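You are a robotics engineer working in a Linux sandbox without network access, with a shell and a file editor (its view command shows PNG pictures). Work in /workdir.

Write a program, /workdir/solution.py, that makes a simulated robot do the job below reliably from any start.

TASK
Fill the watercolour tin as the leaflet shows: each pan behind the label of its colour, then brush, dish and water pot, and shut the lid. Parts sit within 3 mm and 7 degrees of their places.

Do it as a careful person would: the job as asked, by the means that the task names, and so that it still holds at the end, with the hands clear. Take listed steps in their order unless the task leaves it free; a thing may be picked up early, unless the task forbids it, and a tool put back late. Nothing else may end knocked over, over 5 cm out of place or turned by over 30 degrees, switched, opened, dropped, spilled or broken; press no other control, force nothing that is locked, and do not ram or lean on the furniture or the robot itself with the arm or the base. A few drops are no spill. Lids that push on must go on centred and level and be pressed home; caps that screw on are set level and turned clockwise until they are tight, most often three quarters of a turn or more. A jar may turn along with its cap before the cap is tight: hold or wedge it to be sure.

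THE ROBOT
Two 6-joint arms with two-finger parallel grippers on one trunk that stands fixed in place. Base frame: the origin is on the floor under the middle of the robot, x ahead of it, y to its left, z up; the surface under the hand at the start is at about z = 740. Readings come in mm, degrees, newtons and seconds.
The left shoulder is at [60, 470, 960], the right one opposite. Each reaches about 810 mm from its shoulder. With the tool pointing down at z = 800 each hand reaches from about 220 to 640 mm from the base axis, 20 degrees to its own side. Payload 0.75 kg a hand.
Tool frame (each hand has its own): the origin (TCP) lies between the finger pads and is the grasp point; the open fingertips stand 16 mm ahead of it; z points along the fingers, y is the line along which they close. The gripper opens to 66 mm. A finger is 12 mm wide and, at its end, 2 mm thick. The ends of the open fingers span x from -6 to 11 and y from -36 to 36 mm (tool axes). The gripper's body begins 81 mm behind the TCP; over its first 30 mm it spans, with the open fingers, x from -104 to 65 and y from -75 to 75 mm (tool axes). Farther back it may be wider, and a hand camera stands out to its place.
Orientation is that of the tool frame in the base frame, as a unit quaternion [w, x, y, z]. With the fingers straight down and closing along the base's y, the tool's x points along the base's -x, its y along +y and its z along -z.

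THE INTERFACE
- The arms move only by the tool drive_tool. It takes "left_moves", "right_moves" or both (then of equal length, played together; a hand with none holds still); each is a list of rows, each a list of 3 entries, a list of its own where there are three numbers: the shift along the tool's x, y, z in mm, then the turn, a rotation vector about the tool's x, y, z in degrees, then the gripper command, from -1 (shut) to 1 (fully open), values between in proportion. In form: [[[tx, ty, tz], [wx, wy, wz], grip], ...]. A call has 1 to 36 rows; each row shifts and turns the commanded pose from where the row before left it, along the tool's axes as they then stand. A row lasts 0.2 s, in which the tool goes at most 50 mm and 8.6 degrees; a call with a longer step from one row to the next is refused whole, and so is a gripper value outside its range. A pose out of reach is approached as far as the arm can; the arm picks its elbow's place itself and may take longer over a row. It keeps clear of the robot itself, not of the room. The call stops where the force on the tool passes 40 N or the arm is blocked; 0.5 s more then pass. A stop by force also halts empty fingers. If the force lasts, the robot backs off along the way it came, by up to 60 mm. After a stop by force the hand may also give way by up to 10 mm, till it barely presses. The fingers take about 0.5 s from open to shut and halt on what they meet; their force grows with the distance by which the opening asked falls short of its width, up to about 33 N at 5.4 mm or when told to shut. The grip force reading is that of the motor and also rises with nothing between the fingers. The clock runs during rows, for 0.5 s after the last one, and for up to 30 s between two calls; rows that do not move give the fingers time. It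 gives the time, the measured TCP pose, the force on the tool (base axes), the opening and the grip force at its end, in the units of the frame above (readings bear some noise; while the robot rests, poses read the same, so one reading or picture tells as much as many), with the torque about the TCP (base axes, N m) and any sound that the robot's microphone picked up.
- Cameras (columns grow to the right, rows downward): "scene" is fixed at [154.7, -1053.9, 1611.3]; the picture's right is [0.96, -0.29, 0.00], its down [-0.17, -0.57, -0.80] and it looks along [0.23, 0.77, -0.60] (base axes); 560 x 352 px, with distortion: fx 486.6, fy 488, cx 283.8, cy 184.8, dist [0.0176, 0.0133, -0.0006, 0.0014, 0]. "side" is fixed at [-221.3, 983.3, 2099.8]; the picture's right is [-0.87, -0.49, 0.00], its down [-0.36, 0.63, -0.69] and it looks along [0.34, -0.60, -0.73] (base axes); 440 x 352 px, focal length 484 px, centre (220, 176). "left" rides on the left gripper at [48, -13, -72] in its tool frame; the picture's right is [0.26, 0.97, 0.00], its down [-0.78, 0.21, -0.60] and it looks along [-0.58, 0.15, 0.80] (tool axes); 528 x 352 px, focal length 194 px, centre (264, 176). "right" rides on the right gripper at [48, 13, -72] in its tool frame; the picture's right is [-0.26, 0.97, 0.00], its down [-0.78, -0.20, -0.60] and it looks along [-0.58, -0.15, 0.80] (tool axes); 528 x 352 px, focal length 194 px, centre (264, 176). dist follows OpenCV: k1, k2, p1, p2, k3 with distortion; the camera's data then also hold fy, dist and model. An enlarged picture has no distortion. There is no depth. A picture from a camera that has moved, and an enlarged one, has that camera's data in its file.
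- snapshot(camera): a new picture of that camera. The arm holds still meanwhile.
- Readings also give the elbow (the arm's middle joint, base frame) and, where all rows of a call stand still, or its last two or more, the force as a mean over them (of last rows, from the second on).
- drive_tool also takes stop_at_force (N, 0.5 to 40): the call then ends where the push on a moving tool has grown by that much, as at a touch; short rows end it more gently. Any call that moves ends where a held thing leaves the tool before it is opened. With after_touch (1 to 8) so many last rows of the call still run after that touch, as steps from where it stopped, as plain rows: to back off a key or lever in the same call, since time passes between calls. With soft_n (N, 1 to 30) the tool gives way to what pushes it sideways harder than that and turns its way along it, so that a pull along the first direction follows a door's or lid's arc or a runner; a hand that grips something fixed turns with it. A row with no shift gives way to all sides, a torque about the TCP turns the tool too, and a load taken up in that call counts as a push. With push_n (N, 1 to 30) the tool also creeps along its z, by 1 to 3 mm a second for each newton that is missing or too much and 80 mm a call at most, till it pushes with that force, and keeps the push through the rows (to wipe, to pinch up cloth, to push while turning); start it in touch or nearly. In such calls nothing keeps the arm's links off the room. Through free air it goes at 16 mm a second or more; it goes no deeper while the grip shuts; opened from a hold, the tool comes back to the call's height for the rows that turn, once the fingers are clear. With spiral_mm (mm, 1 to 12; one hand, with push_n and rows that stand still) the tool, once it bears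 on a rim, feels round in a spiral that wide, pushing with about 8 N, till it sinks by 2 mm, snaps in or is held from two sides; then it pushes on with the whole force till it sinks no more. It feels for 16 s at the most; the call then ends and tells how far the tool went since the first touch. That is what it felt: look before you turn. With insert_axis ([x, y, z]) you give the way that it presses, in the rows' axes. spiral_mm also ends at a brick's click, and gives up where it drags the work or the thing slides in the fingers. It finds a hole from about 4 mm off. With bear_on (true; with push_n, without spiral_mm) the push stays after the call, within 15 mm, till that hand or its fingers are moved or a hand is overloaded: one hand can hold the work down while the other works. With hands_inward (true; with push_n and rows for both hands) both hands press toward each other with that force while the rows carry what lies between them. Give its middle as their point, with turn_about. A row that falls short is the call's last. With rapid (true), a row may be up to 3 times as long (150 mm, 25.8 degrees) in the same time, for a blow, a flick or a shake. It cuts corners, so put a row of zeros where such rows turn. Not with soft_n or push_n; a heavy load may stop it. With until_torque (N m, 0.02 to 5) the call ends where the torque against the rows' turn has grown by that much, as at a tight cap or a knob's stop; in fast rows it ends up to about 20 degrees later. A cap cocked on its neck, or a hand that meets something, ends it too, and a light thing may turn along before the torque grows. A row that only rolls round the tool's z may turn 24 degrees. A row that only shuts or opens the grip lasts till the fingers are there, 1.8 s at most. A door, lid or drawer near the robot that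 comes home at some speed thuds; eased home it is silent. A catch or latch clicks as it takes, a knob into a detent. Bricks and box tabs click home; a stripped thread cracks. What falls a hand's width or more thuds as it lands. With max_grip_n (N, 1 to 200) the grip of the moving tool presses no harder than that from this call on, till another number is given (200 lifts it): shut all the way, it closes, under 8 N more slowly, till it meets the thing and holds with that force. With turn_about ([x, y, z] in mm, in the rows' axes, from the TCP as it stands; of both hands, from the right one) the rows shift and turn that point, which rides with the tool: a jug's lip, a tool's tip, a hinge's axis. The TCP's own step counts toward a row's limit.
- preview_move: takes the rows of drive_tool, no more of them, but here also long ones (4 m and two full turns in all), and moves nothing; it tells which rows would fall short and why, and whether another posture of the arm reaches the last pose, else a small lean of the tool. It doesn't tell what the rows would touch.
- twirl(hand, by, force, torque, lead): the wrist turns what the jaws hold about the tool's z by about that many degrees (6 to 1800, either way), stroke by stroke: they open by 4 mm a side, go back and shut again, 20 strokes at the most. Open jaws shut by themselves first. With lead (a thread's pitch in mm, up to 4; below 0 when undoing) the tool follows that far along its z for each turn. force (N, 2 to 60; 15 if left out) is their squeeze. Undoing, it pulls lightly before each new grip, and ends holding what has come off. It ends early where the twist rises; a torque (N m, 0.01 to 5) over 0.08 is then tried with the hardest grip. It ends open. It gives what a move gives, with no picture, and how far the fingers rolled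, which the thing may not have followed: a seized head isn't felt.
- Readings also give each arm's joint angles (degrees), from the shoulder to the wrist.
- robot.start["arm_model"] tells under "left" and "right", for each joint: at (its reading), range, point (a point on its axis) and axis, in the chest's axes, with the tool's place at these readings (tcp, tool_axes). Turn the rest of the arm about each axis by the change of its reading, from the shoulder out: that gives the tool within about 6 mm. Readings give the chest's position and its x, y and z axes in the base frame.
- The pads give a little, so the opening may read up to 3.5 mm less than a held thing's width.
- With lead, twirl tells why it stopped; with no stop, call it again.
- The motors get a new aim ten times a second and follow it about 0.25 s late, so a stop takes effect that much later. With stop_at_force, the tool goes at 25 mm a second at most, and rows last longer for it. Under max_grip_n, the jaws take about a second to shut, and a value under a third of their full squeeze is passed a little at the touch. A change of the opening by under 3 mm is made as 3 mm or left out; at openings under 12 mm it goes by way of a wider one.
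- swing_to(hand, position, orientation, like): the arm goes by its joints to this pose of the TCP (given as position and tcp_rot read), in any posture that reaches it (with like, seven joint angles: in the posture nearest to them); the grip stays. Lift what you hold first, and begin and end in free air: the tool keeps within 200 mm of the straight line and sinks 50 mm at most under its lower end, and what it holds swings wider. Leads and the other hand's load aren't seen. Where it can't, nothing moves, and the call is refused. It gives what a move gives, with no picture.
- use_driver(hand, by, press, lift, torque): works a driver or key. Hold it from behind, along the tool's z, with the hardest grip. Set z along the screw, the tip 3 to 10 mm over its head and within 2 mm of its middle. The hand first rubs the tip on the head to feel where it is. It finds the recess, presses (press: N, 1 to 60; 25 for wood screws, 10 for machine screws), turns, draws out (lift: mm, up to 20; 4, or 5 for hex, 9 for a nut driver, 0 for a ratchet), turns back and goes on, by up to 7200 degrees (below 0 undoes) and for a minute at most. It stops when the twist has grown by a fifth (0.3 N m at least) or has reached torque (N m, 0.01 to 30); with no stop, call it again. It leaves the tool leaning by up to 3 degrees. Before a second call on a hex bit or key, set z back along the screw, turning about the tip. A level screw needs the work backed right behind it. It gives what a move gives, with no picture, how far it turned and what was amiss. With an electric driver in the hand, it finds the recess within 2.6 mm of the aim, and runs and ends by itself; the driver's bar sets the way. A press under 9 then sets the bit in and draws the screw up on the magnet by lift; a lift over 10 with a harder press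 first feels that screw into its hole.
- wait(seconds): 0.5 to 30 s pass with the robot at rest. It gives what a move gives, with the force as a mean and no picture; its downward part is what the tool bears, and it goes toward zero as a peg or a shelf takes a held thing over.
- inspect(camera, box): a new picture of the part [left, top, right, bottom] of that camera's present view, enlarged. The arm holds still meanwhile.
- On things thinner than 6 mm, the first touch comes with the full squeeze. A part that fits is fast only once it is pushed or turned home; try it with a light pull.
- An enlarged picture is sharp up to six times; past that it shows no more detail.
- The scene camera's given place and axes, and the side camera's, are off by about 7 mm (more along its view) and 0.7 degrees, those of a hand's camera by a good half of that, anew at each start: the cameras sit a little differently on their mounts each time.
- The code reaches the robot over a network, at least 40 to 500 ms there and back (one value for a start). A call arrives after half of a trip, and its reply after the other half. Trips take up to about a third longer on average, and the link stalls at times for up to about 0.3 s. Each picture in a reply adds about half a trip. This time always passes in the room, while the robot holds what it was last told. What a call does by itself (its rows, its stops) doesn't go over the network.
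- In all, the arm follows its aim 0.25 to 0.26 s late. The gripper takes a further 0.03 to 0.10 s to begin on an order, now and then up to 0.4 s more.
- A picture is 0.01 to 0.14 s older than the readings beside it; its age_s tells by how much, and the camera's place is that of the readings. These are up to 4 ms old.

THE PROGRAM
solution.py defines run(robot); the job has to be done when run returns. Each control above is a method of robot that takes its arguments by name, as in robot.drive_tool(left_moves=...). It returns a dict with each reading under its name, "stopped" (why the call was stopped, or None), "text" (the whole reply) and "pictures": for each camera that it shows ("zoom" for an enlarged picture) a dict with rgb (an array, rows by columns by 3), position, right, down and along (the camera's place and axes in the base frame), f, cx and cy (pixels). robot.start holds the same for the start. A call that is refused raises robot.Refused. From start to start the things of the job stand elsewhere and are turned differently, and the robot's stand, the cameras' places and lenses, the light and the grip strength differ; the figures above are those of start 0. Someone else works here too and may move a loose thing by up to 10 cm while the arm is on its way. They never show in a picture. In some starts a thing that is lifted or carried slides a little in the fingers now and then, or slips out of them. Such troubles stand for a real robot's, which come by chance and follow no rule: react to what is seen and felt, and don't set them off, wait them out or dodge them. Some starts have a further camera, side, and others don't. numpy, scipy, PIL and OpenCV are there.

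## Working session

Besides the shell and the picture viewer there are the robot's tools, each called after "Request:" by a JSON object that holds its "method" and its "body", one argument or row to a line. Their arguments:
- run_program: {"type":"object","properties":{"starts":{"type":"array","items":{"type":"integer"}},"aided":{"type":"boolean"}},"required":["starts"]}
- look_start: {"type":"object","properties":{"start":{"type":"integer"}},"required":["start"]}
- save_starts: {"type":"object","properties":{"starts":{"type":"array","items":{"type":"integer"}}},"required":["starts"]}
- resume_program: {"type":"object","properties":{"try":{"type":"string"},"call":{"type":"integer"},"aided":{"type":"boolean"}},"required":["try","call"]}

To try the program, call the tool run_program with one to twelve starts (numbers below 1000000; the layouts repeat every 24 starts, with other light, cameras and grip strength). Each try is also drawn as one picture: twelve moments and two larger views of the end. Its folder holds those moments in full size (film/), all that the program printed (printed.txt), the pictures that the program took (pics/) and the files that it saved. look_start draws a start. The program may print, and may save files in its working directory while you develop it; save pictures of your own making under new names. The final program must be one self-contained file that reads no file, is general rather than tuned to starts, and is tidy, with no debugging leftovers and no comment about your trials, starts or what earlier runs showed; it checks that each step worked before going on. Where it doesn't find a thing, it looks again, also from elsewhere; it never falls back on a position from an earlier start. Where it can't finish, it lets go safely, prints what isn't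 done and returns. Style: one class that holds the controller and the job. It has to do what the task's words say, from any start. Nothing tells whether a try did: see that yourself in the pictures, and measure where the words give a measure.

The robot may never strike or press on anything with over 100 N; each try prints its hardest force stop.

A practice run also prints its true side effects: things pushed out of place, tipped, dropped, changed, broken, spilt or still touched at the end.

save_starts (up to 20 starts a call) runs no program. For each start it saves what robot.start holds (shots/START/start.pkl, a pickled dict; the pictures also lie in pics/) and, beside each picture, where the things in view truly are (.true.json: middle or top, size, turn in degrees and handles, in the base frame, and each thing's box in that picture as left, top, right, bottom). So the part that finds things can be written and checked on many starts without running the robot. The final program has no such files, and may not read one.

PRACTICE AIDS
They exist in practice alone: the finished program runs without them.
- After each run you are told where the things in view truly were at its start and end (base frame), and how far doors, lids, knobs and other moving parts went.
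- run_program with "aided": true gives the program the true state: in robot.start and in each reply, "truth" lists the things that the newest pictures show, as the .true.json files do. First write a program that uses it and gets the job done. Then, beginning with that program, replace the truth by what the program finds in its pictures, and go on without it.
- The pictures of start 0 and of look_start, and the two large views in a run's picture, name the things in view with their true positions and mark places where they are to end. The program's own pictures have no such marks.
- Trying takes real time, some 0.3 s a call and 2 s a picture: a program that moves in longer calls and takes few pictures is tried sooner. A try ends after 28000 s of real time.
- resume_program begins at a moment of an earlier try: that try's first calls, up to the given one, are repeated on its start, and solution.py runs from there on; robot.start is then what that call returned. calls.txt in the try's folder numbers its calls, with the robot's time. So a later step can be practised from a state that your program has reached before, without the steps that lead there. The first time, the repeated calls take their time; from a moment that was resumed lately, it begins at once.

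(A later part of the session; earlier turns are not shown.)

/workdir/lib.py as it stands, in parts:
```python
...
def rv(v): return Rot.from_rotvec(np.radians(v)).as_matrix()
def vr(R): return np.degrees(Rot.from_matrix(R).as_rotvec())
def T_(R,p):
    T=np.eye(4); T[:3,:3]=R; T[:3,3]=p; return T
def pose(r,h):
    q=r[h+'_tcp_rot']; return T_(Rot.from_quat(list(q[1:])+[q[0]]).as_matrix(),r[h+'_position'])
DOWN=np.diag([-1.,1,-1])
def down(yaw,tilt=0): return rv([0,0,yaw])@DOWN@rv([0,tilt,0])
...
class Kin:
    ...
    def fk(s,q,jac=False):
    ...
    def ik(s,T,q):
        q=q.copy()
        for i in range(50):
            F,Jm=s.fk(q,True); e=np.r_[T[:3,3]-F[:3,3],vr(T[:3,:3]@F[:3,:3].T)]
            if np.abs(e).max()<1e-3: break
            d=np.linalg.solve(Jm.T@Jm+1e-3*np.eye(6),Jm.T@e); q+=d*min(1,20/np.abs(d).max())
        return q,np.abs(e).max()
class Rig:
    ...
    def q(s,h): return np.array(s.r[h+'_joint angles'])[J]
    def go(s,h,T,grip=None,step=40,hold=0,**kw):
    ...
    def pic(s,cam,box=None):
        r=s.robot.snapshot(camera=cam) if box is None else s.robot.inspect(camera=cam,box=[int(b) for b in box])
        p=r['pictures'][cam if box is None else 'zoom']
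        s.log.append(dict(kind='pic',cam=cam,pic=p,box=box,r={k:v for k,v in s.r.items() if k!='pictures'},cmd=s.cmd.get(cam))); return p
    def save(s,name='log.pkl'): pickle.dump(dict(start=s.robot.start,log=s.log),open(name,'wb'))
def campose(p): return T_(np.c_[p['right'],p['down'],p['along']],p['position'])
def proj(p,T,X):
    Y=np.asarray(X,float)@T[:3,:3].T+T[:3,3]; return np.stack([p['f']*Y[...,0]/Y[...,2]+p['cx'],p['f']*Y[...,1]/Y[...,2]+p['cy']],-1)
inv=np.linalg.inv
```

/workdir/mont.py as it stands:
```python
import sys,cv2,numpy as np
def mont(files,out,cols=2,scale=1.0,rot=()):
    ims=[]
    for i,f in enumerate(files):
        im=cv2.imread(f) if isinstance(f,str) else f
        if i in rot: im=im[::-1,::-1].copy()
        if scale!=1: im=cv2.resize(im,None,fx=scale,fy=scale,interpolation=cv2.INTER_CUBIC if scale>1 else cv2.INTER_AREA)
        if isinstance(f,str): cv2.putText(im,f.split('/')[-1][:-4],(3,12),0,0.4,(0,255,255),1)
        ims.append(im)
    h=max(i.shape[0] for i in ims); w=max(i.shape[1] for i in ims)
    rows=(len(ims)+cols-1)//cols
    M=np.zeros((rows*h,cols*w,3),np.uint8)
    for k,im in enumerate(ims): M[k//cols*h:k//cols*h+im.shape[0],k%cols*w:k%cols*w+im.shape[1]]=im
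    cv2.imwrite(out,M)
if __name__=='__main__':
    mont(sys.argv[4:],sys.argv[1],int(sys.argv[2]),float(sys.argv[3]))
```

View /workdir/pics/m.png

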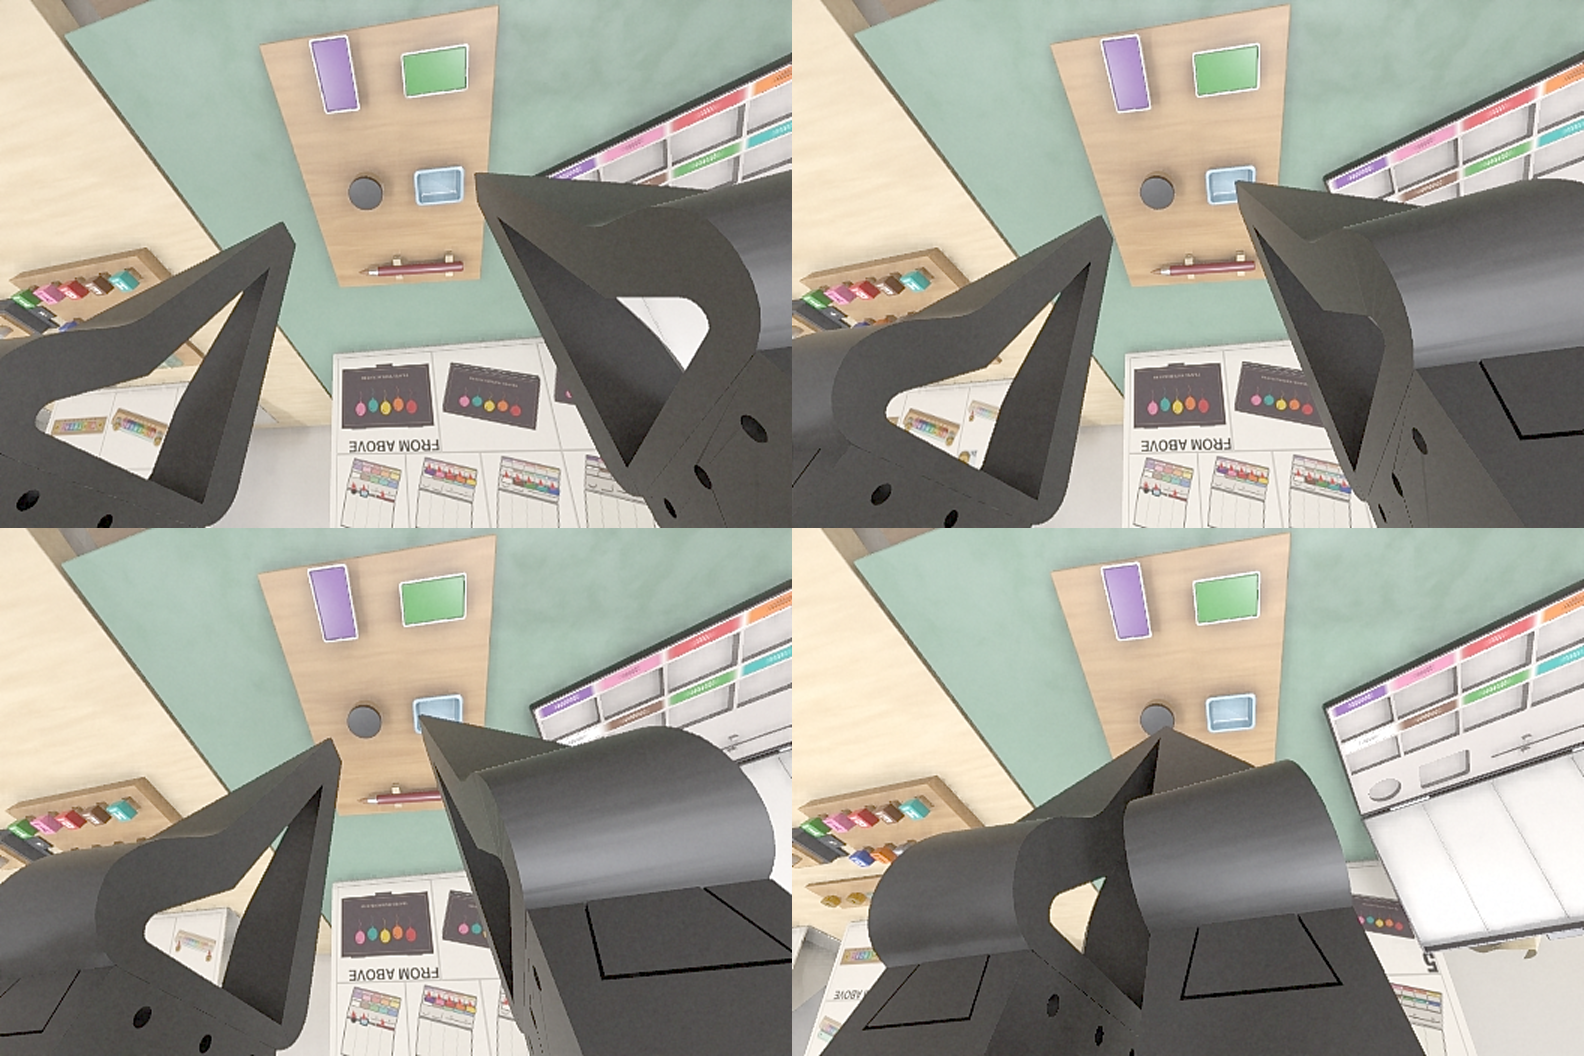

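```bash
cd /workdir; cat > fing0.py <<'E'
from lib import *
from mont import *
L=pickle.load(open('runs/005_start0/log.pkl','rb'))
P=[e for e in L['log'] if e['kind']=='pic']
out=[]
for i in (1,3,5,7):
    im=P[i]['pic']['rgb']; k=4
    big=cv2.resize(im,None,fx=k,fy=k,interpolation=cv2.INTER_CUBIC)
    m=(big.max(2)<115).astype('uint8'); m=cv2.morphologyEx(m,cv2.MORPH_OPEN,np.ones((3,3)))
    for c in cv2.findContours(m,cv2.RETR_EXTERNAL,cv2.CHAIN_APPROX_NONE)[0]:
        if cv2.contourArea(c)>5000*k*k: print(i,((cv2.approxPolyDP(c,3.5,True)[:,0]+.5)/k).round(1).tolist())
    out.append((255*(im[...,::-1]/255.)**0.45).astype('uint8'))
mont(out[:2],'pics/m.png',2,1.6)
E
python3 fing0.py
```

```text
1 [[54.9, 169.1], [46.4, 171.1], [0.1, 194.1], [0.1, 351.9], [47.9, 351.9], [80.6, 215.4]]
1 [[429.4, 75.1], [434.1, 131.4], [448.1, 159.6], [449.4, 164.9], [441.6, 270.1], [443.1, 267.9], [443.4, 258.1], [445.1, 255.6], [444.4, 251.4], [446.4, 247.6], [445.4, 234.9], [447.1, 229.6], [446.4, 216.4], [449.4, 173.9], [451.4, 171.9], [450.4, 167.1], [527.9, 324.9], [527.9, 79.1], [456.1, 73.4], [437.6, 72.9]]
3 [[106.6, 156.1], [99.9, 157.6], [0.1, 210.4], [0.1, 333.6], [9.6, 325.1], [9.9, 328.1], [12.4, 328.1], [13.6, 329.6], [12.1, 335.1], [3.1, 351.9], [102.9, 351.9], [129.9, 205.9], [129.9, 202.1]]
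3 [[367.4, 90.4], [375.4, 144.6], [456.4, 351.9], [527.9, 351.9], [527.9, 109.1], [374.4, 88.4]]
5 [[149.4, 146.1], [141.4, 147.4], [0.1, 226.4], [0.1, 351.9], [34.9, 351.9], [63.4, 317.9], [64.1, 319.1], [47.4, 351.9], [148.9, 351.9], [170.1, 194.4]]
5 [[318.9, 102.4], [330.4, 156.4], [356.4, 236.4], [356.4, 240.9], [351.1, 242.9], [309.9, 245.6], [304.1, 247.1], [288.6, 246.9], [285.6, 245.6], [284.4, 242.9], [285.1, 253.9], [286.9, 254.6], [271.1, 256.1], [269.4, 254.9], [266.9, 244.6], [265.9, 248.6], [249.4, 249.6], [242.4, 252.9], [232.4, 253.6], [230.4, 254.6], [231.1, 256.6], [225.1, 261.4], [236.6, 257.6], [238.6, 258.1], [239.1, 263.4], [241.4, 260.9], [273.6, 260.1], [305.6, 256.1], [345.9, 254.1], [351.4, 252.6], [361.4, 253.4], [393.4, 351.9], [527.9, 351.9], [527.9, 141.1], [329.6, 100.6]]
7 [[0.1, 269.4], [0.1, 351.9], [527.9, 351.9], [527.9, 246.4], [508.9, 217.4], [491.4, 198.1], [479.6, 190.4], [467.9, 188.4], [410.4, 204.1], [382.1, 189.4], [247.9, 130.1], [246.6, 128.1], [248.9, 120.9], [249.6, 108.6], [246.9, 98.9], [241.9, 91.4], [236.1, 86.1], [229.9, 82.1], [221.4, 79.4], [208.1, 79.1], [197.4, 83.1], [188.4, 91.9], [183.1, 102.9], [182.1, 115.6], [185.1, 125.4], [192.4, 135.1], [201.9, 141.6], [202.1, 143.1]]
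```

View /workdir/pics/m.png

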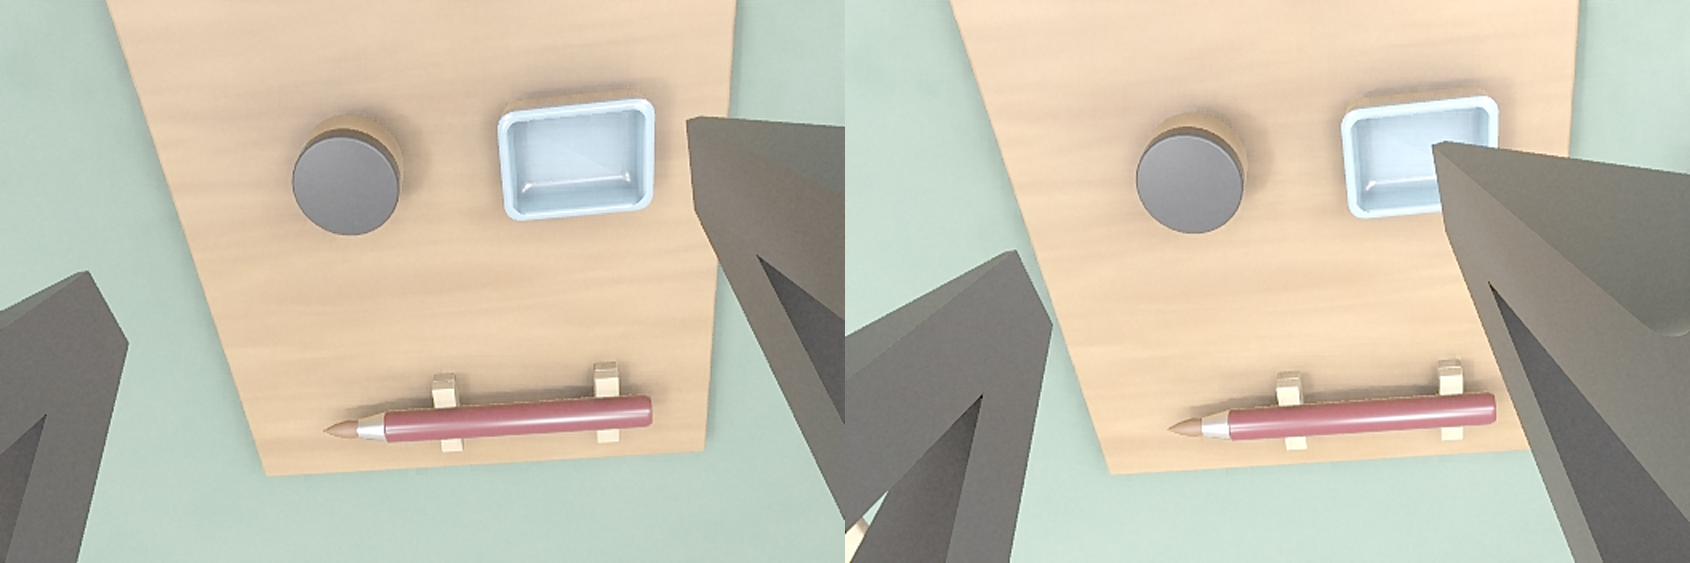

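```bash
cd /workdir; cat > fing1.py <<'E'
from lib import *
from scipy.optimize import least_squares
L=pickle.load(open('runs/005_start0/log.pkl','rb'))
P=[e for e in L['log'] if e['kind']=='pic']
p=P[1]['pic']; M=inv(pose(P[1]['r'],'right'))@campose(p); print(M)
D=[(65.9,-1,(54.9,169.1),(80.6,214.4),(46.4,171.1),(0.1,194.1),(47.9,351.9)),
(65.9,1,(429.2,74.1),(434.1,131.4),(437.6,72.9),(527.9,79.1),(527.9,324.9)),
(46.1,-1,(106.9,155.6),(130.2,203.5),(99.9,157.6),(0.1,210.4),(102.9,351.9)),
(46.1,1,(367.2,89.4),(375.4,144.6),(374.4,88.4),(527.9,109.1),(456.4,351.9)),
(30.1,-1,(149.4,145.6),(170.1,194.4),(141.4,147.4),(0.1,226.4),(148.9,351.9)),
(30.1,1,(318.6,101.6),(330.4,156.4),(327,100.3),(527.9,141.1),(393.4,351.9))]
def f(x):
    T=inv(T_(M[:3,:3]@rv(x[:3]),M[:3,3]+x[3:6])); w,t,a,b,c,g=x[6:]; r=[x[:3]/.4*.3]
    for o,s,n,fa,ou,l1,l2 in D:
        y=o/2+g
        X=np.array([[w/2,s*y,16],[-w/2,s*y,16],[w/2,s*(y+t),16],[w/2+a*20,s*(y+t+b*20),-4],[-w/2-c*20,s*y,-4]]); u=proj(p,T,X)
        r+=[u[0]-n,u[1]-fa,(u[2]-ou)*.3]
        for A,B,Q in((u[2],u[3],l1),(u[1],u[4],l2)):
            d=(B-A)/np.linalg.norm(B-A); e=Q-A; r.append([d[0]*e[1]-d[1]*e[0]])
    return np.concatenate(r)
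s=least_squares(f,[0,0,0,0,0,0,12,1.5,.3,.3,.3,0]); print(s.x.round(3).tolist(),np.std(s.fun)); print(np.sqrt(np.diag(inv(s.jac.T@s.jac)))*.4)
E
python3 fing1.py
```

```text
[[ -0.26  -0.78  -0.58  49.16]
 [  0.97  -0.2   -0.15  11.62]
 [  0.    -0.6    0.8  -72.43]
 [  0.     0.     0.     1.  ]]
[-0.013, 3.033, 0.799, -3.566, 0.751, -6.259, 10.715, 1.254, 0.264, 0.261, 0.119, 1.079] 1.7840788203463083
[0.43 0.11 0.06 0.74 0.11 0.4  0.06 0.1  0.01 0.01 0.01 0.05]
```

```bash
cd /workdir; cat >> fing1.py <<'E'
print(s.fun[3:].reshape(6,-1))
# free 3D points per corner, camera rotation as given
T=inv(M)
for s_ in(-1,1):
  for k in(2,3,4):
    rows=[d for d in D if d[1]==s_]
    g=lambda X:np.concatenate([proj(p,T,X+[0,s_*d[0]/2,0])-d[k] for d in rows])
    r=least_squares(g,[0,0,16.]); print(s_,k,r.x,r.fun)
E
python3 fing1.py
```

```text
[[ -0.26  -0.78  -0.58  49.16]
 [  0.97  -0.2   -0.15  11.62]
 [  0.    -0.6    0.8  -72.43]
 [  0.     0.     0.     1.  ]]
[-0.013, 3.033, 0.799, -3.566, 0.751, -6.259, 10.715, 1.254, 0.264, 0.261, 0.119, 1.079] 1.7840788203463083
[0.43 0.11 0.06 0.74 0.11 0.4  0.06 0.1  0.01 0.01 0.01 0.05]
[[ 0.52 -0.84  0.4   1.22  0.8  -0.37  0.07 -3.14]
 [-3.3   1.38 -3.53  0.26 -1.31  0.22  0.32  2.62]
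 [-0.67 -0.06 -1.08  0.56 -0.05 -0.13 -0.04  0.39]
 [ 1.58  0.39  1.45 -0.04  0.46 -0.12  1.82 -1.05]
 [-1.38 -0.53 -1.46  0.17  0.01 -0.2   1.21  4.67]
 [ 4.86 -0.47  3.8  -1.6   1.06 -0.28 -0.66 -5.33]]
-1 2 [12.43 -5.49 17.01] [ 0.13 -0.15 -0.25  0.44  0.12 -0.29]
-1 3 [ 2.12 -5.77 17.6 ] [ 0.32  0.52 -0.45 -0.05  0.13 -0.46]
-1 4 [12.82 -6.53 16.07] [ 0.5  -0.14 -1.07  0.37  0.57 -0.23]
1 2 [12.77 -5.81 16.73] [-0.03 -0.14  0.01  0.08  0.02  0.06]
1 3 [ 2.56 -5.97 16.95] [-0.12  0.04  0.41  0.51 -0.3  -0.55]
1 4 [12.53 -4.52 16.97] [-0.39 -0.11  0.81 -0.08 -0.42  0.19]
```

```bash
cd /workdir; cat > vis.py <<'E'
from lib import *
import cv2
from scipy.optimize import least_squares
def sample(img,uv):
    sh=uv.shape[:-1]; a=(uv.reshape(-1,2)-.5).astype('f4'); n=len(a); w=4096; a=np.concatenate([a,np.zeros((-n%w,2),'f4')]).reshape(-1,w,2)
    o=cv2.remap(img,a,None,cv2.INTER_LINEAR,borderMode=cv2.BORDER_CONSTANT,borderValue=(np.nan,)*4)
    return o.reshape((-1,)+img.shape[2:])[:n].reshape(sh+img.shape[2:])
def seg(a,b,n,step=2.,trim=0.):
    a=np.array(a,float);b=np.array(b,float); l=np.linalg.norm(b-a); d=(b-a)/l; k=max(int((l-2*trim)/step),1)
    s=trim+(np.arange(k)+.5)*(l-2*trim)/k
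    return np.hstack([a+s[:,None]*d,np.tile(d,(k,1)),np.tile(n,(k,1))])
def segk(a,b,n,k,lo=.1,hi=.9):
    a=np.array(a,float);b=np.array(b,float); l=np.linalg.norm(b-a); d=(b-a)/l
    return np.hstack([a+np.linspace(lo,hi,k)[:,None]*(b-a),np.tile(d,(k,1)),np.tile(n,(k,1))])
def rect(cx,cy,z,w,h,out,k=(10,6),lo=.12):
    r=[]
    for s in(-1,1):
        r.append(segk([cx-w/2,cy+s*h/2,z],[cx+w/2,cy+s*h/2,z],[0,s*out,0],k[0],lo,1-lo))
        r.append(segk([cx+s*w/2,cy-h/2,z],[cx+s*w/2,cy+h/2,z],[s*out,0,0],k[1],lo*1.4,1-lo*1.4))
    return np.vstack(r)
def circ(cx,cy,z,r,out,k=36):
    a=np.arange(k)*2*np.pi/k; c,s=np.cos(a),np.sin(a)
    return np.c_[cx+r*c,cy+r*s,z+0*a,-s,c,0*a,out*c,out*s,0*a]
def tone(p,ch='min',s=.7):
    a=p['rgb'].astype('f4'); a=a.min(2) if ch=='min' else a.max(2) if ch=='max' else a.mean(2)
    return cv2.GaussianBlur(a,(0,0),s)
def measure(p,img,T,E,reach,minc=.035):
    u=proj(p,T,E[:,:3]); t=proj(p,T,E[:,:3]+.1*E[:,3:6])-u; t/=np.linalg.norm(t,axis=1)[:,None]
    n=np.c_[-t[:,1],t[:,0]]; n*=np.sign(((proj(p,T,E[:,:3]+.1*E[:,6:9])-u)*n).sum(1))[:,None]
    s=np.arange(-reach-1.5,reach+1.6,.5)
    pr=sum(sample(img,u[:,None]+s[None,:,None]*n[:,None]+k*t[:,None]) for k in(-1.5,-.5,.5,1.5))/4
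    g=pr[:,4:]-pr[:,:-4]; lv=(pr[:,4:]+pr[:,:-4])/2+10; s=s[2:-2]
    ok=np.isfinite(g).all(1)&((E[:,:3]@T[2,:3]+T[2,3])>10); g=np.nan_to_num(g); lv=np.nan_to_num(lv,nan=1)
    c=g[:,1:-1]; pk=(c>=g[:,:-2])&(c>g[:,2:])&(c/lv[:,1:-1]>minc)
    sc=pk*np.sqrt(np.minimum(np.maximum(c/lv[:,1:-1],0),.35))*np.exp(-.5*(s[1:-1]/reach)**2)
    j=sc.argmax(1); i=np.arange(len(E)); vis=ok.copy(); ok&=sc[i,j]>0
    a,b,c=g[i,j],g[i,j+1],g[i,j+2]; d=s[j+1]+.25*(a-c)/np.minimum(a-2*b+c,-1e-6)
    d=np.where(ok,d,0)
    return u+d[:,None]*n,n,ok,vis,b/lv[i,j+1]
def fit(p,img,T,E,reaches,sig=(50,50,50,50,50,50)):
    T0=T.copy(); x=np.zeros(6)
    for R in reaches:
        m,n,ok,vis,c=measure(p,img,T,E,R)
        f=lambda x:np.r_[((proj(p,T0@T_(rv(x[:3]),x[3:]),E[ok,:3])-m[ok])*n[ok]).sum(1),x/sig*2]
        x=least_squares(f,x,loss='cauchy',f_scale=max(R/5,.4),max_nfev=8).x; T=T0@T_(rv(x[:3]),x[3:])
    r=f(x)[:-6]
    return T,(np.abs(r)<1).sum(),vis.sum(),np.median(np.abs(r)) if len(r) else 9
def draw(p,T,E,k=2,col=(0,255,255),im=None):
    if im is None: im=cv2.resize(p['rgb'][...,::-1],None,fx=k,fy=k,interpolation=cv2.INTER_CUBIC)
    for u in proj(p,T,E[:,:3])*k:
        if np.abs(u).max()<5000: cv2.circle(im,(int(u[0]),int(u[1])),1,col,-1)
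    return im
def contrast(p,img,Ts,E,w,cap):
    def at(X):
        Y=np.einsum('kij,nj->kni',Ts[:,:3,:3],X)+Ts[:,None,:3,3]
        return sample(img,Y[...,:2]/Y[...,2:]*p['f']+[p['cx'],p['cy']])
    return np.nan_to_num(np.clip(at(E[:,:3]+w*E[:,6:9])-at(E[:,:3]-w*E[:,6:9]),-cap,cap)).mean(1)
E
cat > fing2.py <<'E'
from vis import *
from mont import *
def fmodel(o,x):
    w,t,a,b,c,d,g=x; r=[]
    for s in(-1,1):
        y=o/2+g
        r.append(segk([w/2,s*y,16],[-w/2,s*y,16],[0,-s*.7,.7],14))
        r.append(segk([w/2,s*(y+t),16],[w/2+a*14,s*(y+t+b*14),2],[1,0,.3],14))
        r.append(segk([-w/2,s*y,16],[-w/2-c*14,s*(y+d*14),2],[-.5,-s*.85,0],14))
    return np.vstack(r)
x0=np.array([10.3,1.2,.26,.26,.2,0,0])
data=[]
for s in range(20):
    st=pickle.load(open(f'shots/{s}/start.pkl','rb'))
    for h in('left','right'): data.append((st['pictures'][h],inv(pose(st,h))@campose(st['pictures'][h]),st[h+'_opening'],(s,h)))
L=pickle.load(open('runs/005_start0/log.pkl','rb')); P=[e for e in L['log'] if e['kind']=='pic']
ex=[(P[i]['pic'],inv(pose(P[i]['r'],'right'))@campose(P[i]['pic']),P[i]['r']['right_opening'],i) for i in(1,3,5)]
def find(p,M,o,x):
    img=tone(p,'max'); E=fmodel(o,x); g=np.stack(np.meshgrid(*[np.arange(-18,19,1.5)]*3),-1).reshape(-1,3)
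    Ts=np.tile(inv(M),(len(g),1,1)); Ts[:,:3,3]+=g@inv(M)[:3,:3].T
    sc=contrast(p,np.log(img+10),Ts,E[::2],1.2,.6); T=Ts[sc.argmax()]
    return fit(p,img,T,E,[6,4,3,2] if p['f']>300 else [3,2,2],sig=(.4,.4,.4,50,50,50))
p,M,o,_=ex[0]; T=find(p,M,o,x0)[0]; x=x0.copy(); y=np.zeros(6)
for R in(8,6,4,3,2):
    ms=[measure(p,tone(p,'max'),T@T_(rv(y[:3]),y[3:]),fmodel(o,x),R) for p,_,o,_ in ex]
    f=lambda z:np.concatenate([((proj(p,T@T_(rv(z[:3]),z[3:6]),fmodel(o,z[6:])[:,:3])-m[0])*m[1]).sum(1)[m[2]] for (p,_,o,_),m in zip(ex,ms)]+[z[:3]*2])
    s=least_squares(f,np.r_[y,x],loss='soft_l1'); y,x=s.x[:6],s.x[6:]
print(x.round(3).tolist(),y,np.std(s.fun),M@T@T_(rv(y[:3]),y[3:]))
A=[];ims=[]
for p,M,o,n in data:
    T,k,v,r=find(p,M,o,x); D=M@T; A.append(D[:3,3]); print(n,D[:3,3],vr(D[:3,:3]),k,v,round(r,2))
    ims.append(draw(p,T,fmodel(o,x))[180:440,280:760])
A=np.array(A); print(A[::2].mean(0),A[1::2].mean(0),A.std(0))
mont(ims[:12],'pics/m.png',3)
E
python3 fing2.py
```

```text
[9.868, 2.0, 0.198, 0.436, 0.35, 0.095, -0.26] [-0.25  0.01  0.01  0.3  -0.   -0.68] 0.17070320436567185 [[ 1.    0.    0.    7.42]
 [-0.    1.    0.   -5.8 ]
 [-0.   -0.    1.    0.95]
 [ 0.    0.    0.    1.  ]]
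(0, 'left') [ 0.3   3.54 -2.6 ] [-0.01 -0.    0.18] 84 84 0.1
(0, 'right') [ 7.39 -5.41  0.72] [-0.02  0.    0.05] 83 84 0.05
(1, 'left') [ 2.21  0.32 -3.39] [ 0.02 -0.01 -0.02] 84 84 0.11
(1, 'right') [  8.93   2.17 -10.6 ] [-0.02 -0.    0.17] 83 84 0.06
(2, 'left') [ 5.37 -3.41 -4.89] [ 0.01 -0.    0.84] 76 84 0.13
(2, 'right') [ 5.78 -0.15 -1.9 ] [ 0.01  0.01 -0.22] 84 84 0.07
(3, 'left') [ 6.65 -1.57  2.12] [ 0.   -0.   -0.02] 84 84 0.1
(3, 'right') [ 3.28 -3.31 -4.48] [ 0.03  0.   -0.13] 82 84 0.06
(4, 'left') [  5.67   0.2  -11.23] [ 0.01  0.   -0.49] 84 84 0.12
(4, 'right') [ 3.85  0.88 -0.58] [-0.02 -0.    0.28] 84 84 0.14
(5, 'left') [-0.98  6.22  4.42] [-0.02 -0.01  0.45] 84 84 0.08
(5, 'right') [ 1.98 -5.59  2.96] [-0.01 -0.    0.19] 84 84 0.1
(6, 'left') [ 4.55 -1.07  3.07] [-0.02  0.01  0.11] 84 84 0.08
(6, 'right') [ 5.23 -6.11  0.15] [-0.    0.    0.08] 84 84 0.04
(7, 'left') [ 7.21 -2.76 -2.48] [ 0.01 -0.   -0.05] 84 84 0.12
(7, 'right') [ 1.24 -0.95 -0.2 ] [ 0.02 -0.01 -0.02] 83 84 0.1
(8, 'left') [ 7.98 -1.49 -4.36] [-0.   -0.01 -0.02] 84 84 0.09
(8, 'right') [-1.1  -0.36  1.54] [ 0.02 -0.   -0.05] 84 84 0.11
(9, 'left') [ 2.19  1.65 -4.54] [-0.01 -0.    0.2 ] 84 84 0.1
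(9, 'right') [2.43 2.37 5.12] [ 0.01 -0.01 -0.22] 84 84 0.09
(10, 'left') [ 5.72  2.39 -0.3 ] [-0.03  0.    0.21] 84 84 0.09
(10, 'right') [ 4.57 -3.59  0.07] [ 0.01 -0.01 -0.48] 81 84 0.1
(11, 'left') [ 2.97 -1.9  -6.01] [-0.01  0.01  0.9 ] 84 84 0.14
(11, 'right') [ 6.52 -2.52 -4.83] [ 0.03  0.01 -0.08] 84 84 0.07
(12, 'left') [ 7.   -2.26 -1.92] [ 0.01 -0.02 -0.03] 84 84 0.11
(12, 'right') [ 6.71  4.86 -4.8 ] [ 0.02  0.   -0.06] 84 84 0.12
(13, 'left') [ 2.02 -4.8   1.35] [ 0.01  0.   -0.21] 84 84 0.05
(13, 'right') [ 2.57 -0.16 -0.23] [ 0.01  0.   -0.49] 84 84 0.09
(14, 'left') [ 8.64  0.88 -7.19] [ 0.01  0.   -0.15] 84 84 0.12
(14, 'right') [ 8.68 -3.05 -6.4 ] [ 0.01  0.01 -0.24] 84 84 0.1
(15, 'left') [ 4.94  0.9  -2.65] [ 0.01 -0.01 -0.22] 84 84 0.13
(15, 'right') [ 4.33  0.81 -0.68] [-0.01  0.    0.05] 82 84 0.11
(16, 'left') [1.74 2.35 1.13] [-0.02 -0.    0.03] 80 84 0.05
(16, 'right') [-2.85 -2.86 -2.88] [ 0.01 -0.   -0.02] 84 84 0.05
(17, 'left') [ 2.04  0.44 -2.3 ] [ 0.02 -0.01 -0.38] 84 84 0.06
(17, 'right') [ 2.4   2.13 -0.4 ] [-0.02  0.01  0.04] 82 84 0.11
(18, 'left') [0.47 3.03 5.44] [-0.01  0.    0.04] 84 84 0.07
(18, 'right') [3.51 5.55 0.55] [-0.02  0.    0.1 ] 83 84 0.09
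(19, 'left') [ 3.38  1.1  -6.89] [-0.02 -0.    0.03] 84 84 0.1
(19, 'right') [0.27 3.49 2.14] [ 0.01  0.01 -0.44] 84 84 0.11
[ 4.    0.19 -2.16] [ 3.79 -0.59 -1.24] [2.86 3.01 3.85]
```

```bash
cd /workdir; cat > tin0.py <<'E'
from vis import *
from mont import *
import time
COL=dict(blue=(45,80,185),teal=(35,150,150),green=(55,135,50),brown=(110,65,45),white=(225,225,230),yellow=(235,200,45),orange=(235,115,50),red=(205,50,65),pink=(240,120,185),purple=(115,60,160))
NAMES=list(COL)
names='ww wd y0 y1 lw lh l0 l1 bx by bw bh dx dy dw dh px py pr'.split()
X0=np.array([47.3,28.6,-1.7,-46.5,45.4,10.4,-23.9,-68.7,-59.3,51.2,121.5,12.3,42,51.1,44.8,34.8,99,51.1,16.2])
def tmodel(x):
    ww,wd,y0,y1,lw,lh,l0,l1,bx,by,bw,bh,dx,dy,dw,dh,px,py,pr=x; r=[]
    for i in range(10):
        cx=(i%5-2)*50.5
        r.append(rect(cx,(y0,y1)[i//5],0,ww,wd,1))
        if i!=4: r.append(rect(cx,(l0,l1)[i//5],0,lw,lh,1,(10,2),.2))
    r+=[rect(bx,by,0,bw,bh,1,(20,3),.15),rect(dx,dy,0,dw,dh,1,lo=.2),circ(px,py,0,pr,1)]
    return np.vstack(r)
def chroma(a):
    l=np.log(np.asarray(a,'f4')+15); return np.stack([l[...,0]-l[...,1],l[...,2]-(l[...,0]+l[...,1])/2],-1)
def cpoints():
    X=[];C=[]
    for i,n in enumerate(NAMES):
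        cx=(i%5-2)*50.5; y=(-23.9,-68.7)[i//5]
        for dx in(-19,-14,14,19):
            for dy in(-3,3): X.append([cx+dx,y+dy,0]); C.append(COL[n])
        for dx in(-14,14):
            for dy in(-7,7,12): 
                if i<5 or dy>0: X.append([cx+dx,y+dy,0]); C.append((200,200,200))
        X.append([cx+25.2,y,0]); C.append((200,200,200))
    for x in range(-120,121,20):
        for y in(20,45,72): X.append([x,y,0]); C.append((200,200,200))
    return np.array(X),chroma(np.array(C))
CX,CC=cpoints()
def cscore(p,img,Ts):
    Y=np.einsum('kij,nj->kni',Ts[:,:3,:3],CX)+Ts[:,None,:3,3]
    v=sample(img,Y[...,:2]/np.maximum(Y[...,2:],1)*p['f']+[p['cx'],p['cy']]); ok=np.isfinite(v[...,:1]); n=ok.sum(1,keepdims=True)+1e-3
    v=np.nan_to_num(v); a=(v-v.sum(1,keepdims=True)/n)*ok; b=(CC-(CC*ok).sum(1,keepdims=True)/n)*ok
    return (a*b).sum((1,2))/np.sqrt((a*a).sum((1,2))*(b*b).sum((1,2))+9)*(n[:,0,0]/len(CX))**.1
def search(p,T,sig):
    img=chroma(cv2.GaussianBlur(p['rgb'],(0,0),1)); img[cv2.dilate((p['rgb'].max(2)<75).astype('u1'),np.ones((3,3)))>0]=np.nan
    rng=np.random.default_rng(0); xs=rng.normal(size=(3000,6))*sig
    piv=inv(T)@[0,0,0,1]; piv=piv[:3]*.5*np.array([2,2,0])
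    def mk(xs):
        D=np.tile(np.eye(4),(len(xs),1,1)); D[:,:3,:3]=rv(xs[:,:3]); D[:,:3,3]=xs[:,3:]+piv-D[:,:3,:3]@piv; return T@D
    for k in range(9):
        s=cscore(p,img,mk(xs)); el=xs[np.argsort(-s)[:25]]
        xs=np.vstack([el,el[rng.integers(0,25,500)]+rng.normal(size=(500,6))*np.minimum(sig,[3,3,3,12,12,8])*.5*.75**k])
    return mk(el[:1])[0],s.max()
if __name__=='__main__':
  data=[]
  for run in('004_start1','005_start0'):
    for i,e in enumerate(pickle.load(open(f'runs/{run}/log.pkl','rb'))['log']):
        if e['kind']!='pic': continue
        p=e['pic']; t=[t for t in e['r']['truth'] if t['name']=='watercolour tin']
        if not t: continue
        Tt=T_(rv([0,0,t[0]['yaw']]),np.array(t[0]['centre'])+[0,0,5]); T=inv(campose(p))@Tt
        if np.linalg.norm(T[:3,3])>290: continue
        T,sc=search(p,T,np.array([3,3,3,12,12,8]))
        if sc<.5: continue
        T,k,v,r=fit(p,tone(p),T,tmodel(X0),[8,5,3,2])
        D=campose(p)@T@inv(Tt)
        print(run,i,p['f'],round(sc,2),k,v,round(r,2),vr(D[:3,:3]),(campose(p)@T)[:3,3]-Tt[:3,3])
        if k>120 and r<.4: data.append([p,T,tone(p)])
  x=X0.copy()
  for it in range(3):
    ms=[measure(p,im,T,tmodel(x),2) for p,T,im in data]; n=len(data)
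    def f(z):
        E=tmodel(z[:len(x)]); r=[]
        for k,((p,T,_),m) in enumerate(zip(data,ms)):
            y=z[len(x)+1+6*k:][:6]; q=dict(p,f=p['f']*(1+z[len(x)]/100)); r.append(((proj(q,T@T_(rv(y[:3]),y[3:]),E[m[2],:3])-m[0][m[2]])*m[1][m[2]]).sum(1)*(1 if p['f']>300 else .4))
        return np.concatenate(r+[[(z[2]+z[3]+48.2)*10]])
    s=least_squares(f,np.r_[x,0,np.zeros(6*n)],loss='cauchy',f_scale=.4,max_nfev=8); x=s.x[:len(x)]
    for k,d in enumerate(data): y=s.x[len(x)+1+6*k:][:6]; d[1]=d[1]@T_(rv(y[:3]),y[3:])
    print(dict(zip(names,x.round(2).tolist())),s.x[len(x)],np.median(np.abs(s.fun)))
  pickle.dump(data,open('tindata.pkl','wb'))
E
time python3 tin0.py
```

```text
004_start1 2 194.0 0.98 595 649 0.12 [0.61 1.1  1.09] [-1.9   5.89  2.8 ]
004_start1 3 379.4 0.98 561 616 0.35 [0.6  1.21 1.17] [-1.76  6.12  2.22]
004_start1 5 194.0 0.97 545 617 0.22 [0.67 1.69 1.13] [0.06 3.55 3.34]
004_start1 6 379.4 0.94 345 429 0.45 [0.82 1.67 1.16] [0.04 3.39 3.03]
004_start1 8 194.0 0.96 464 547 0.25 [0.29 1.84 1.34] [2.36 4.84 1.58]
004_start1 9 379.4 0.91 193 285 0.54 [0.35 1.72 1.26] [13.49 14.62  1.13]
004_start1 11 194.0 0.94 406 520 0.15 [0.57 1.59 1.61] [0.22 4.77 0.03]
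004_start1 12 379.4 0.86 101 144 0.27 [1.14 1.21 1.77] [0.1  4.95 0.54]
004_start1 18 194.0 0.95 588 650 0.2 [-2.48 -3.6  -0.89] [  8.66 -10.7    4.76]
004_start1 19 379.4 0.84 211 246 0.32 [-2.   -3.53 -0.63] [  8.17 -10.55   5.24]
004_start1 21 194.0 0.95 582 650 0.23 [-2.68 -2.39 -0.33] [  2.24 -10.77  -0.4 ]
004_start1 22 379.4 0.73 172 205 0.35 [-2.5  -2.5  -0.24] [  2.16 -10.55  -0.26]
004_start1 24 194.0 0.95 517 650 0.2 [-1.86 -3.07 -0.2 ] [ 1.87 -6.45  7.69]
004_start1 25 379.4 0.65 43 119 0.09 [ 4.55 15.18  2.23] [-3.27 -3.56 -0.89]
005_start0 22 194.0 0.59 87 365 0.74 [-1.61  9.36 -3.74] [ 35.51 -16.15 -48.05]
005_start0 41 194.0 0.96 594 631 0.21 [ 2.34  2.09 -1.13] [ 2.79 -2.23  3.4 ]
005_start0 42 367.2 0.92 285 389 0.47 [ 2.12  2.24 -1.09] [ 2.82 -2.16  3.2 ]
005_start0 44 194.0 0.94 430 477 0.42 [ 2.61  2.96 -0.6 ] [-6.62 -5.48  2.97]
005_start0 45 477.6 0.84 151 239 0.32 [ 2.57  3.38 -0.55] [-6.48 -5.36  2.99]
005_start0 52 194.0 0.95 485 638 0.27 [ 0.63 -2.47  4.09] [13.16 -7.49 -0.8 ]
005_start0 53 375.2 0.88 265 403 0.34 [ 0.31 -2.53  4.19] [13.22 -7.66 -0.87]
005_start0 56 194.0 0.98 592 650 0.21 [ 0.36 -2.62  3.9 ] [ 9.7  -4.1   1.94]
005_start0 57 354.5 0.95 378 422 0.31 [ 0.14 -2.7   3.83] [ 9.81 -4.25  1.95]
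005_start0 59 194.0 0.97 502 568 0.29 [ 0.72 -3.66  4.2 ] [10.27  0.9   0.87]
005_start0 60 474.3 0.9 185 266 0.71 [ 0.46 -3.36  4.14] [10.34  0.84  0.84]
005_start0 64 194.0 0.95 430 650 0.27 [-1.75 -3.79  3.47] [ 0.26 -1.94  6.87]
005_start0 65 906.6 0.83 56 107 0.34 [-1.34 -4.4   3.67] [-0.23 -1.72  7.64]
{'ww': 47.78, 'wd': 28.97, 'y0': -1.78, 'y1': -46.43, 'lw': 45.36, 'lh': 10.76, 'l0': -24.11, 'l1': -68.83, 'bx': -59.6, 'by': 51.49, 'bw': 121.57, 'bh': 12.81, 'dx': 41.79, 'dy': 51.37, 'dw': 44.87, 'dh': 34.94, 'px': 98.4, 'py': 51.36, 'pr': 16.36} -0.179022313995103 0.08709935504895147
{'ww': 47.79, 'wd': 28.98, 'y0': -1.77, 'y1': -46.43, 'lw': 45.3, 'lh': 10.78, 'l0': -24.14, 'l1': -68.82, 'bx': -59.58, 'by': 51.53, 'bw': 121.59, 'bh': 12.83, 'dx': 41.82, 'dy': 51.38, 'dw': 44.83, 'dh': 35.01, 'px': 98.39, 'py': 51.34, 'pr': 16.37} -0.15855885612060938 0.08733493102611403
{'ww': 47.79, 'wd': 28.97, 'y0': -1.78, 'y1': -46.44, 'lw': 45.3, 'lh': 10.78, 'l0': -24.15, 'l1': -68.84, 'bx': -59.66, 'by': 51.49, 'bw': 121.59, 'bh': 12.83, 'dx': 41.81, 'dy': 51.37, 'dw': 44.85, 'dh': 35.01, 'px': 98.37, 'py': 51.3, 'pr': 16.36} -0.01677255911652946 0.08808168403666979
real	0m20.814s
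user	0m24.223s
sys	0m0.348s
```

```bash
cd /workdir; cat > solution.py <<'E'
import sys; sys.path.insert(0,'/workdir')
from lib import *
def run(robot):
    R=Rig(robot)
    for h in R.cmd: R.cmd[h][:3,:3]=DOWN
    def tr(n): return [t for t in R.r['truth'] if t['name']==n][0]
    R.go('right',T_(down(0),[300,-300,1000]))
    tin=tr('watercolour tin'); Tt=T_(rv([0,0,tin['yaw']]),tin['centre']); W=lambda p:(Tt@np.r_[p,1])[:3]
    h='left'; K=R.kin[h]
    R.go(h,T_(down(tin['yaw'],-15),W([-30,-25,140])))
    T=T_(down(tin['yaw'],-15),W([-30,-25,75])); R.go(h,T,hold=2)
    q0,e=K.ik(T,R.q(h)); print(q0,e)
    s=np.array([1,1,1,1,1,1.])
    seq=list(np.arange(0,1.51,.25))+list(np.arange(1.25,-1.51,-.25))+list(np.arange(-1.25,.01,.25))
    for a in seq:
        R.go(h,K.fk(q0+a*s),hold=0); R.pic(h); print(round(a,2),R.q(h)-q0-a*s,R.r[h+'_contact_force'])
    for k in range(3):
        R.r=robot.wait(seconds=3); print('wait',R.q(h)-q0,pose(R.r,h)[:3,3])
    # decaying dither
    for rep in range(4):
        R.go(h,K.fk(q0+2*np.random.default_rng(rep).choice([-1,1],6)*[1,.5,1,1,1,1]))
        rows=[]; A=R.cmd[h]
        for k,a in enumerate([1.1,1.0,.9,.8,.7,.6,.5,.4,.3,.2,0]):
            B=K.fk(q0+a*(-1)**k*np.array([1,-1,1,1,1,1])); D=inv(A)@B; A=B
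            rows+=[[D[:3,3].tolist(),vr(D[:3,:3]).tolist(),1]]+[[[0,0,0],[0,0,0],1]]*(rep//2)
        R.r=robot.drive_tool(left_moves=rows); R.cmd[h]=A; R.pic(h); print('dither',R.q(h)-q0,pose(R.r,h)[:3,3]-A[:3,3])
    R.save()
E
```

```text
(no output)
```

Request:
{"method": "run_program", "body": {
  "starts": [0],
  "aided": true
}}

```text
start 0: the program ran to its end; ended at 93 s after 68 calls; force stops 0; side effects: none; picture: runs/006_start0/film.png
truly, at the start (base frame, mm): watercolour tin middle [475.0, 2.0, 747.0], turned -72.0 degrees; teal refill pan middle [318.0, 314.0, 756.0], turned -94.0 degrees; red refill pan middle [312.0, 230.0, 756.0], turned -94.0 degrees; white refill pan middle [380.0, 310.0, 756.0], turned -94.0 degrees; yellow refill pan middle [374.0, 226.0, 756.0], turned -94.0 degrees; brown refill pan middle [441.0, 306.0, 756.0], turned -94.0 degrees; pink refill pan middle [436.0, 222.0, 756.0], turned -94.0 degrees; blue refill pan middle [521.0, 307.0, 756.0], turned -160.0 degrees; orange refill pan middle [498.0, 218.0, 756.0], turned -94.0 degrees; green refill pan middle [334.0, -222.0, 756.0], turned -96.0 degrees; purple refill pan middle [320.0, -294.0, 756.0], turned -7.0 degrees; travel brush middle [515.0, -279.0, 760.0], turned -5.0 degrees; small blue dish middle [421.0, -232.0, 756.0], turned -96.0 degrees; little water pot middle [413.0, -299.0, 758.0], turned 73.0 degrees; pan board middle [408.0, 266.0, 744.0], turned -94.0 degrees; watercolour tin lid middle [614.0, 47.0, 802.0], turned to 135.0 degrees (shut 0.0, open 135.0)
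truly, at the end (base frame, mm): watercolour tin middle [475.0, 2.0, 747.0], turned -72.0 degrees; teal refill pan middle [318.0, 314.0, 756.0], turned -94.0 degrees; red refill pan middle [312.0, 230.0, 756.0], turned -94.0 degrees; white refill pan middle [380.0, 310.0, 756.0], turned -94.0 degrees; yellow refill pan middle [374.0, 226.0, 756.0], turned -94.0 degrees; brown refill pan middle [441.0, 306.0, 756.0], turned -94.0 degrees; pink refill pan middle [436.0, 222.0, 756.0], turned -94.0 degrees; blue refill pan middle [521.0, 307.0, 756.0], turned -160.0 degrees; orange refill pan middle [498.0, 218.0, 756.0], turned -94.0 degrees; green refill pan middle [334.0, -222.0, 756.0], turned -96.0 degrees; purple refill pan middle [320.0, -294.0, 756.0], turned -7.0 degrees; travel brush middle [515.0, -279.0, 760.0], turned -5.0 degrees; small blue dish middle [421.0, -232.0, 756.0], turned -96.0 degrees; little water pot middle [413.0, -299.0, 758.0], turned 73.0 degrees; watercolour tin lid middle [614.0, 47.0, 802.0], turned to 135.0 degrees (shut 0.0, open 135.0); pan board middle [408.0, 266.0, 744.0], turned -94.0 degrees
truly, parts that move: watercolour tin lid turns from 0 (shut) to 135 (open) degrees: 135 at the start, 135 to 135 on the way, 135 at the end
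[ 47.39  47.08  63.57   7.46  55.92 -28.11] 7.040472078002243e-05
0.0 [-0.19  0.42 -1.77 -0.36  1.68  0.41] [1.3, -2.0, 1.9]
0.25 [-0.24  0.17 -1.22 -0.11  1.13 -0.14] [2.9, -2.1, 2.3]
0.5 [-0.19  0.02 -0.87 -0.16  0.78 -0.19] [0.5, 0.1, 1.8]
0.75 [-0.24 -0.23 -1.02 -0.11  0.73 -0.34] [2.1, -1.2, 1.6]
1.0 [-0.09  0.02 -1.17 -0.36  1.08 -0.09] [1.7, -1.6, 2.2]
1.25 [-0.24 -0.23 -0.72 -0.11  0.83 -0.34] [3.0, -2.9, 2.3]
1.5 [-0.09 -0.08 -0.87 -0.26  1.08 -0.19] [-2.0, 2.1, 1.5]
1.25 [ 0.06  0.37 -0.62 -0.01  0.83 -0.14] [3.6, -4.3, 1.7]
1.0 [ 0.11  0.62 -0.27 -0.16  0.98  0.11] [-8.1, 9.1, -0.4]
0.75 [ 0.06  0.87 -0.12 -0.01  1.23  0.06] [-5.6, 7.3, 0.1]
0.5 [-0.09  1.02  0.03  0.14  1.08 -0.19] [-3.3, 2.7, -0.6]
0.25 [ 0.06  1.27  0.08  0.09  0.73 -0.14] [-0.2, -1.0, -0.9]
0.0 [ 0.01  1.52  0.23  0.24  0.68 -0.09] [0.1, -2.0, -1.2]
-0.25 [ 0.06  1.67  0.18  0.29  0.93 -0.04] [-1.5, 0.4, -3.7]
-0.5 [0.01 1.92 0.23 0.14 0.98 0.11] [-2.5, 2.5, -2.9]
-0.75 [ 0.06  1.97  0.38 -0.01  0.63  0.16] [4.7, -5.5, -2.8]
-1.0 [ 0.11  2.12  0.33 -0.16  0.88  0.41] [-2.5, 2.3, -3.9]
-1.25 [ 0.16  2.17  0.38 -0.01  1.03  0.36] [0.7, 0.7, -3.6]
-1.5 [0.11 2.32 0.23 0.14 1.08 0.41] [-1.3, 0.4, -4.3]
-1.25 [-0.14  1.97 -0.12 -0.31  0.63  0.16] [5.2, -4.7, -2.8]
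-1.0 [-0.09  1.72 -0.37 -0.56  0.68  0.21] [-0.3, 0.3, -2.4]
-0.75 [ 0.06  1.47 -0.32 -0.41  0.43  0.16] [6.5, -7.7, -1.0]
-0.5 [-0.09  1.22 -0.47 -0.26  0.38 -0.09] [6.9, -6.2, -0.6]
-0.25 [-0.04  0.87 -0.52 -0.11  0.43 -0.24] [2.4, -1.9, -0.1]
0.0 [ 0.01  0.72 -0.47 -0.36  0.48 -0.19] [5.1, -5.0, -0.6]
wait [ 0.01  0.62 -0.27 -0.26  0.48  0.11] [440.9  24.4 816.4]
wait [ 0.01  0.62 -0.07 -0.26  0.48  0.11] [440.4  24.7 815.9]
wait [ 0.01  0.62 -0.07 -0.26  0.48  0.11] [440.3  24.9 815.6]
dither [ 0.01  0.92 -0.37 -0.06  0.78 -0.09] [-1.85  2.09 -8.5 ]
dither [ 0.11  1.02 -0.37 -0.16  0.68  0.11] [-2.45  1.29 -8.6 ]
dither [ 0.11  0.92 -0.77 -0.36  0.98  0.31] [-0.85  0.79 -5.8 ]
dither [ 0.01  1.32 -0.07 -0.36  0.58  0.21] [ -1.95   4.19 -13.5 ]
```

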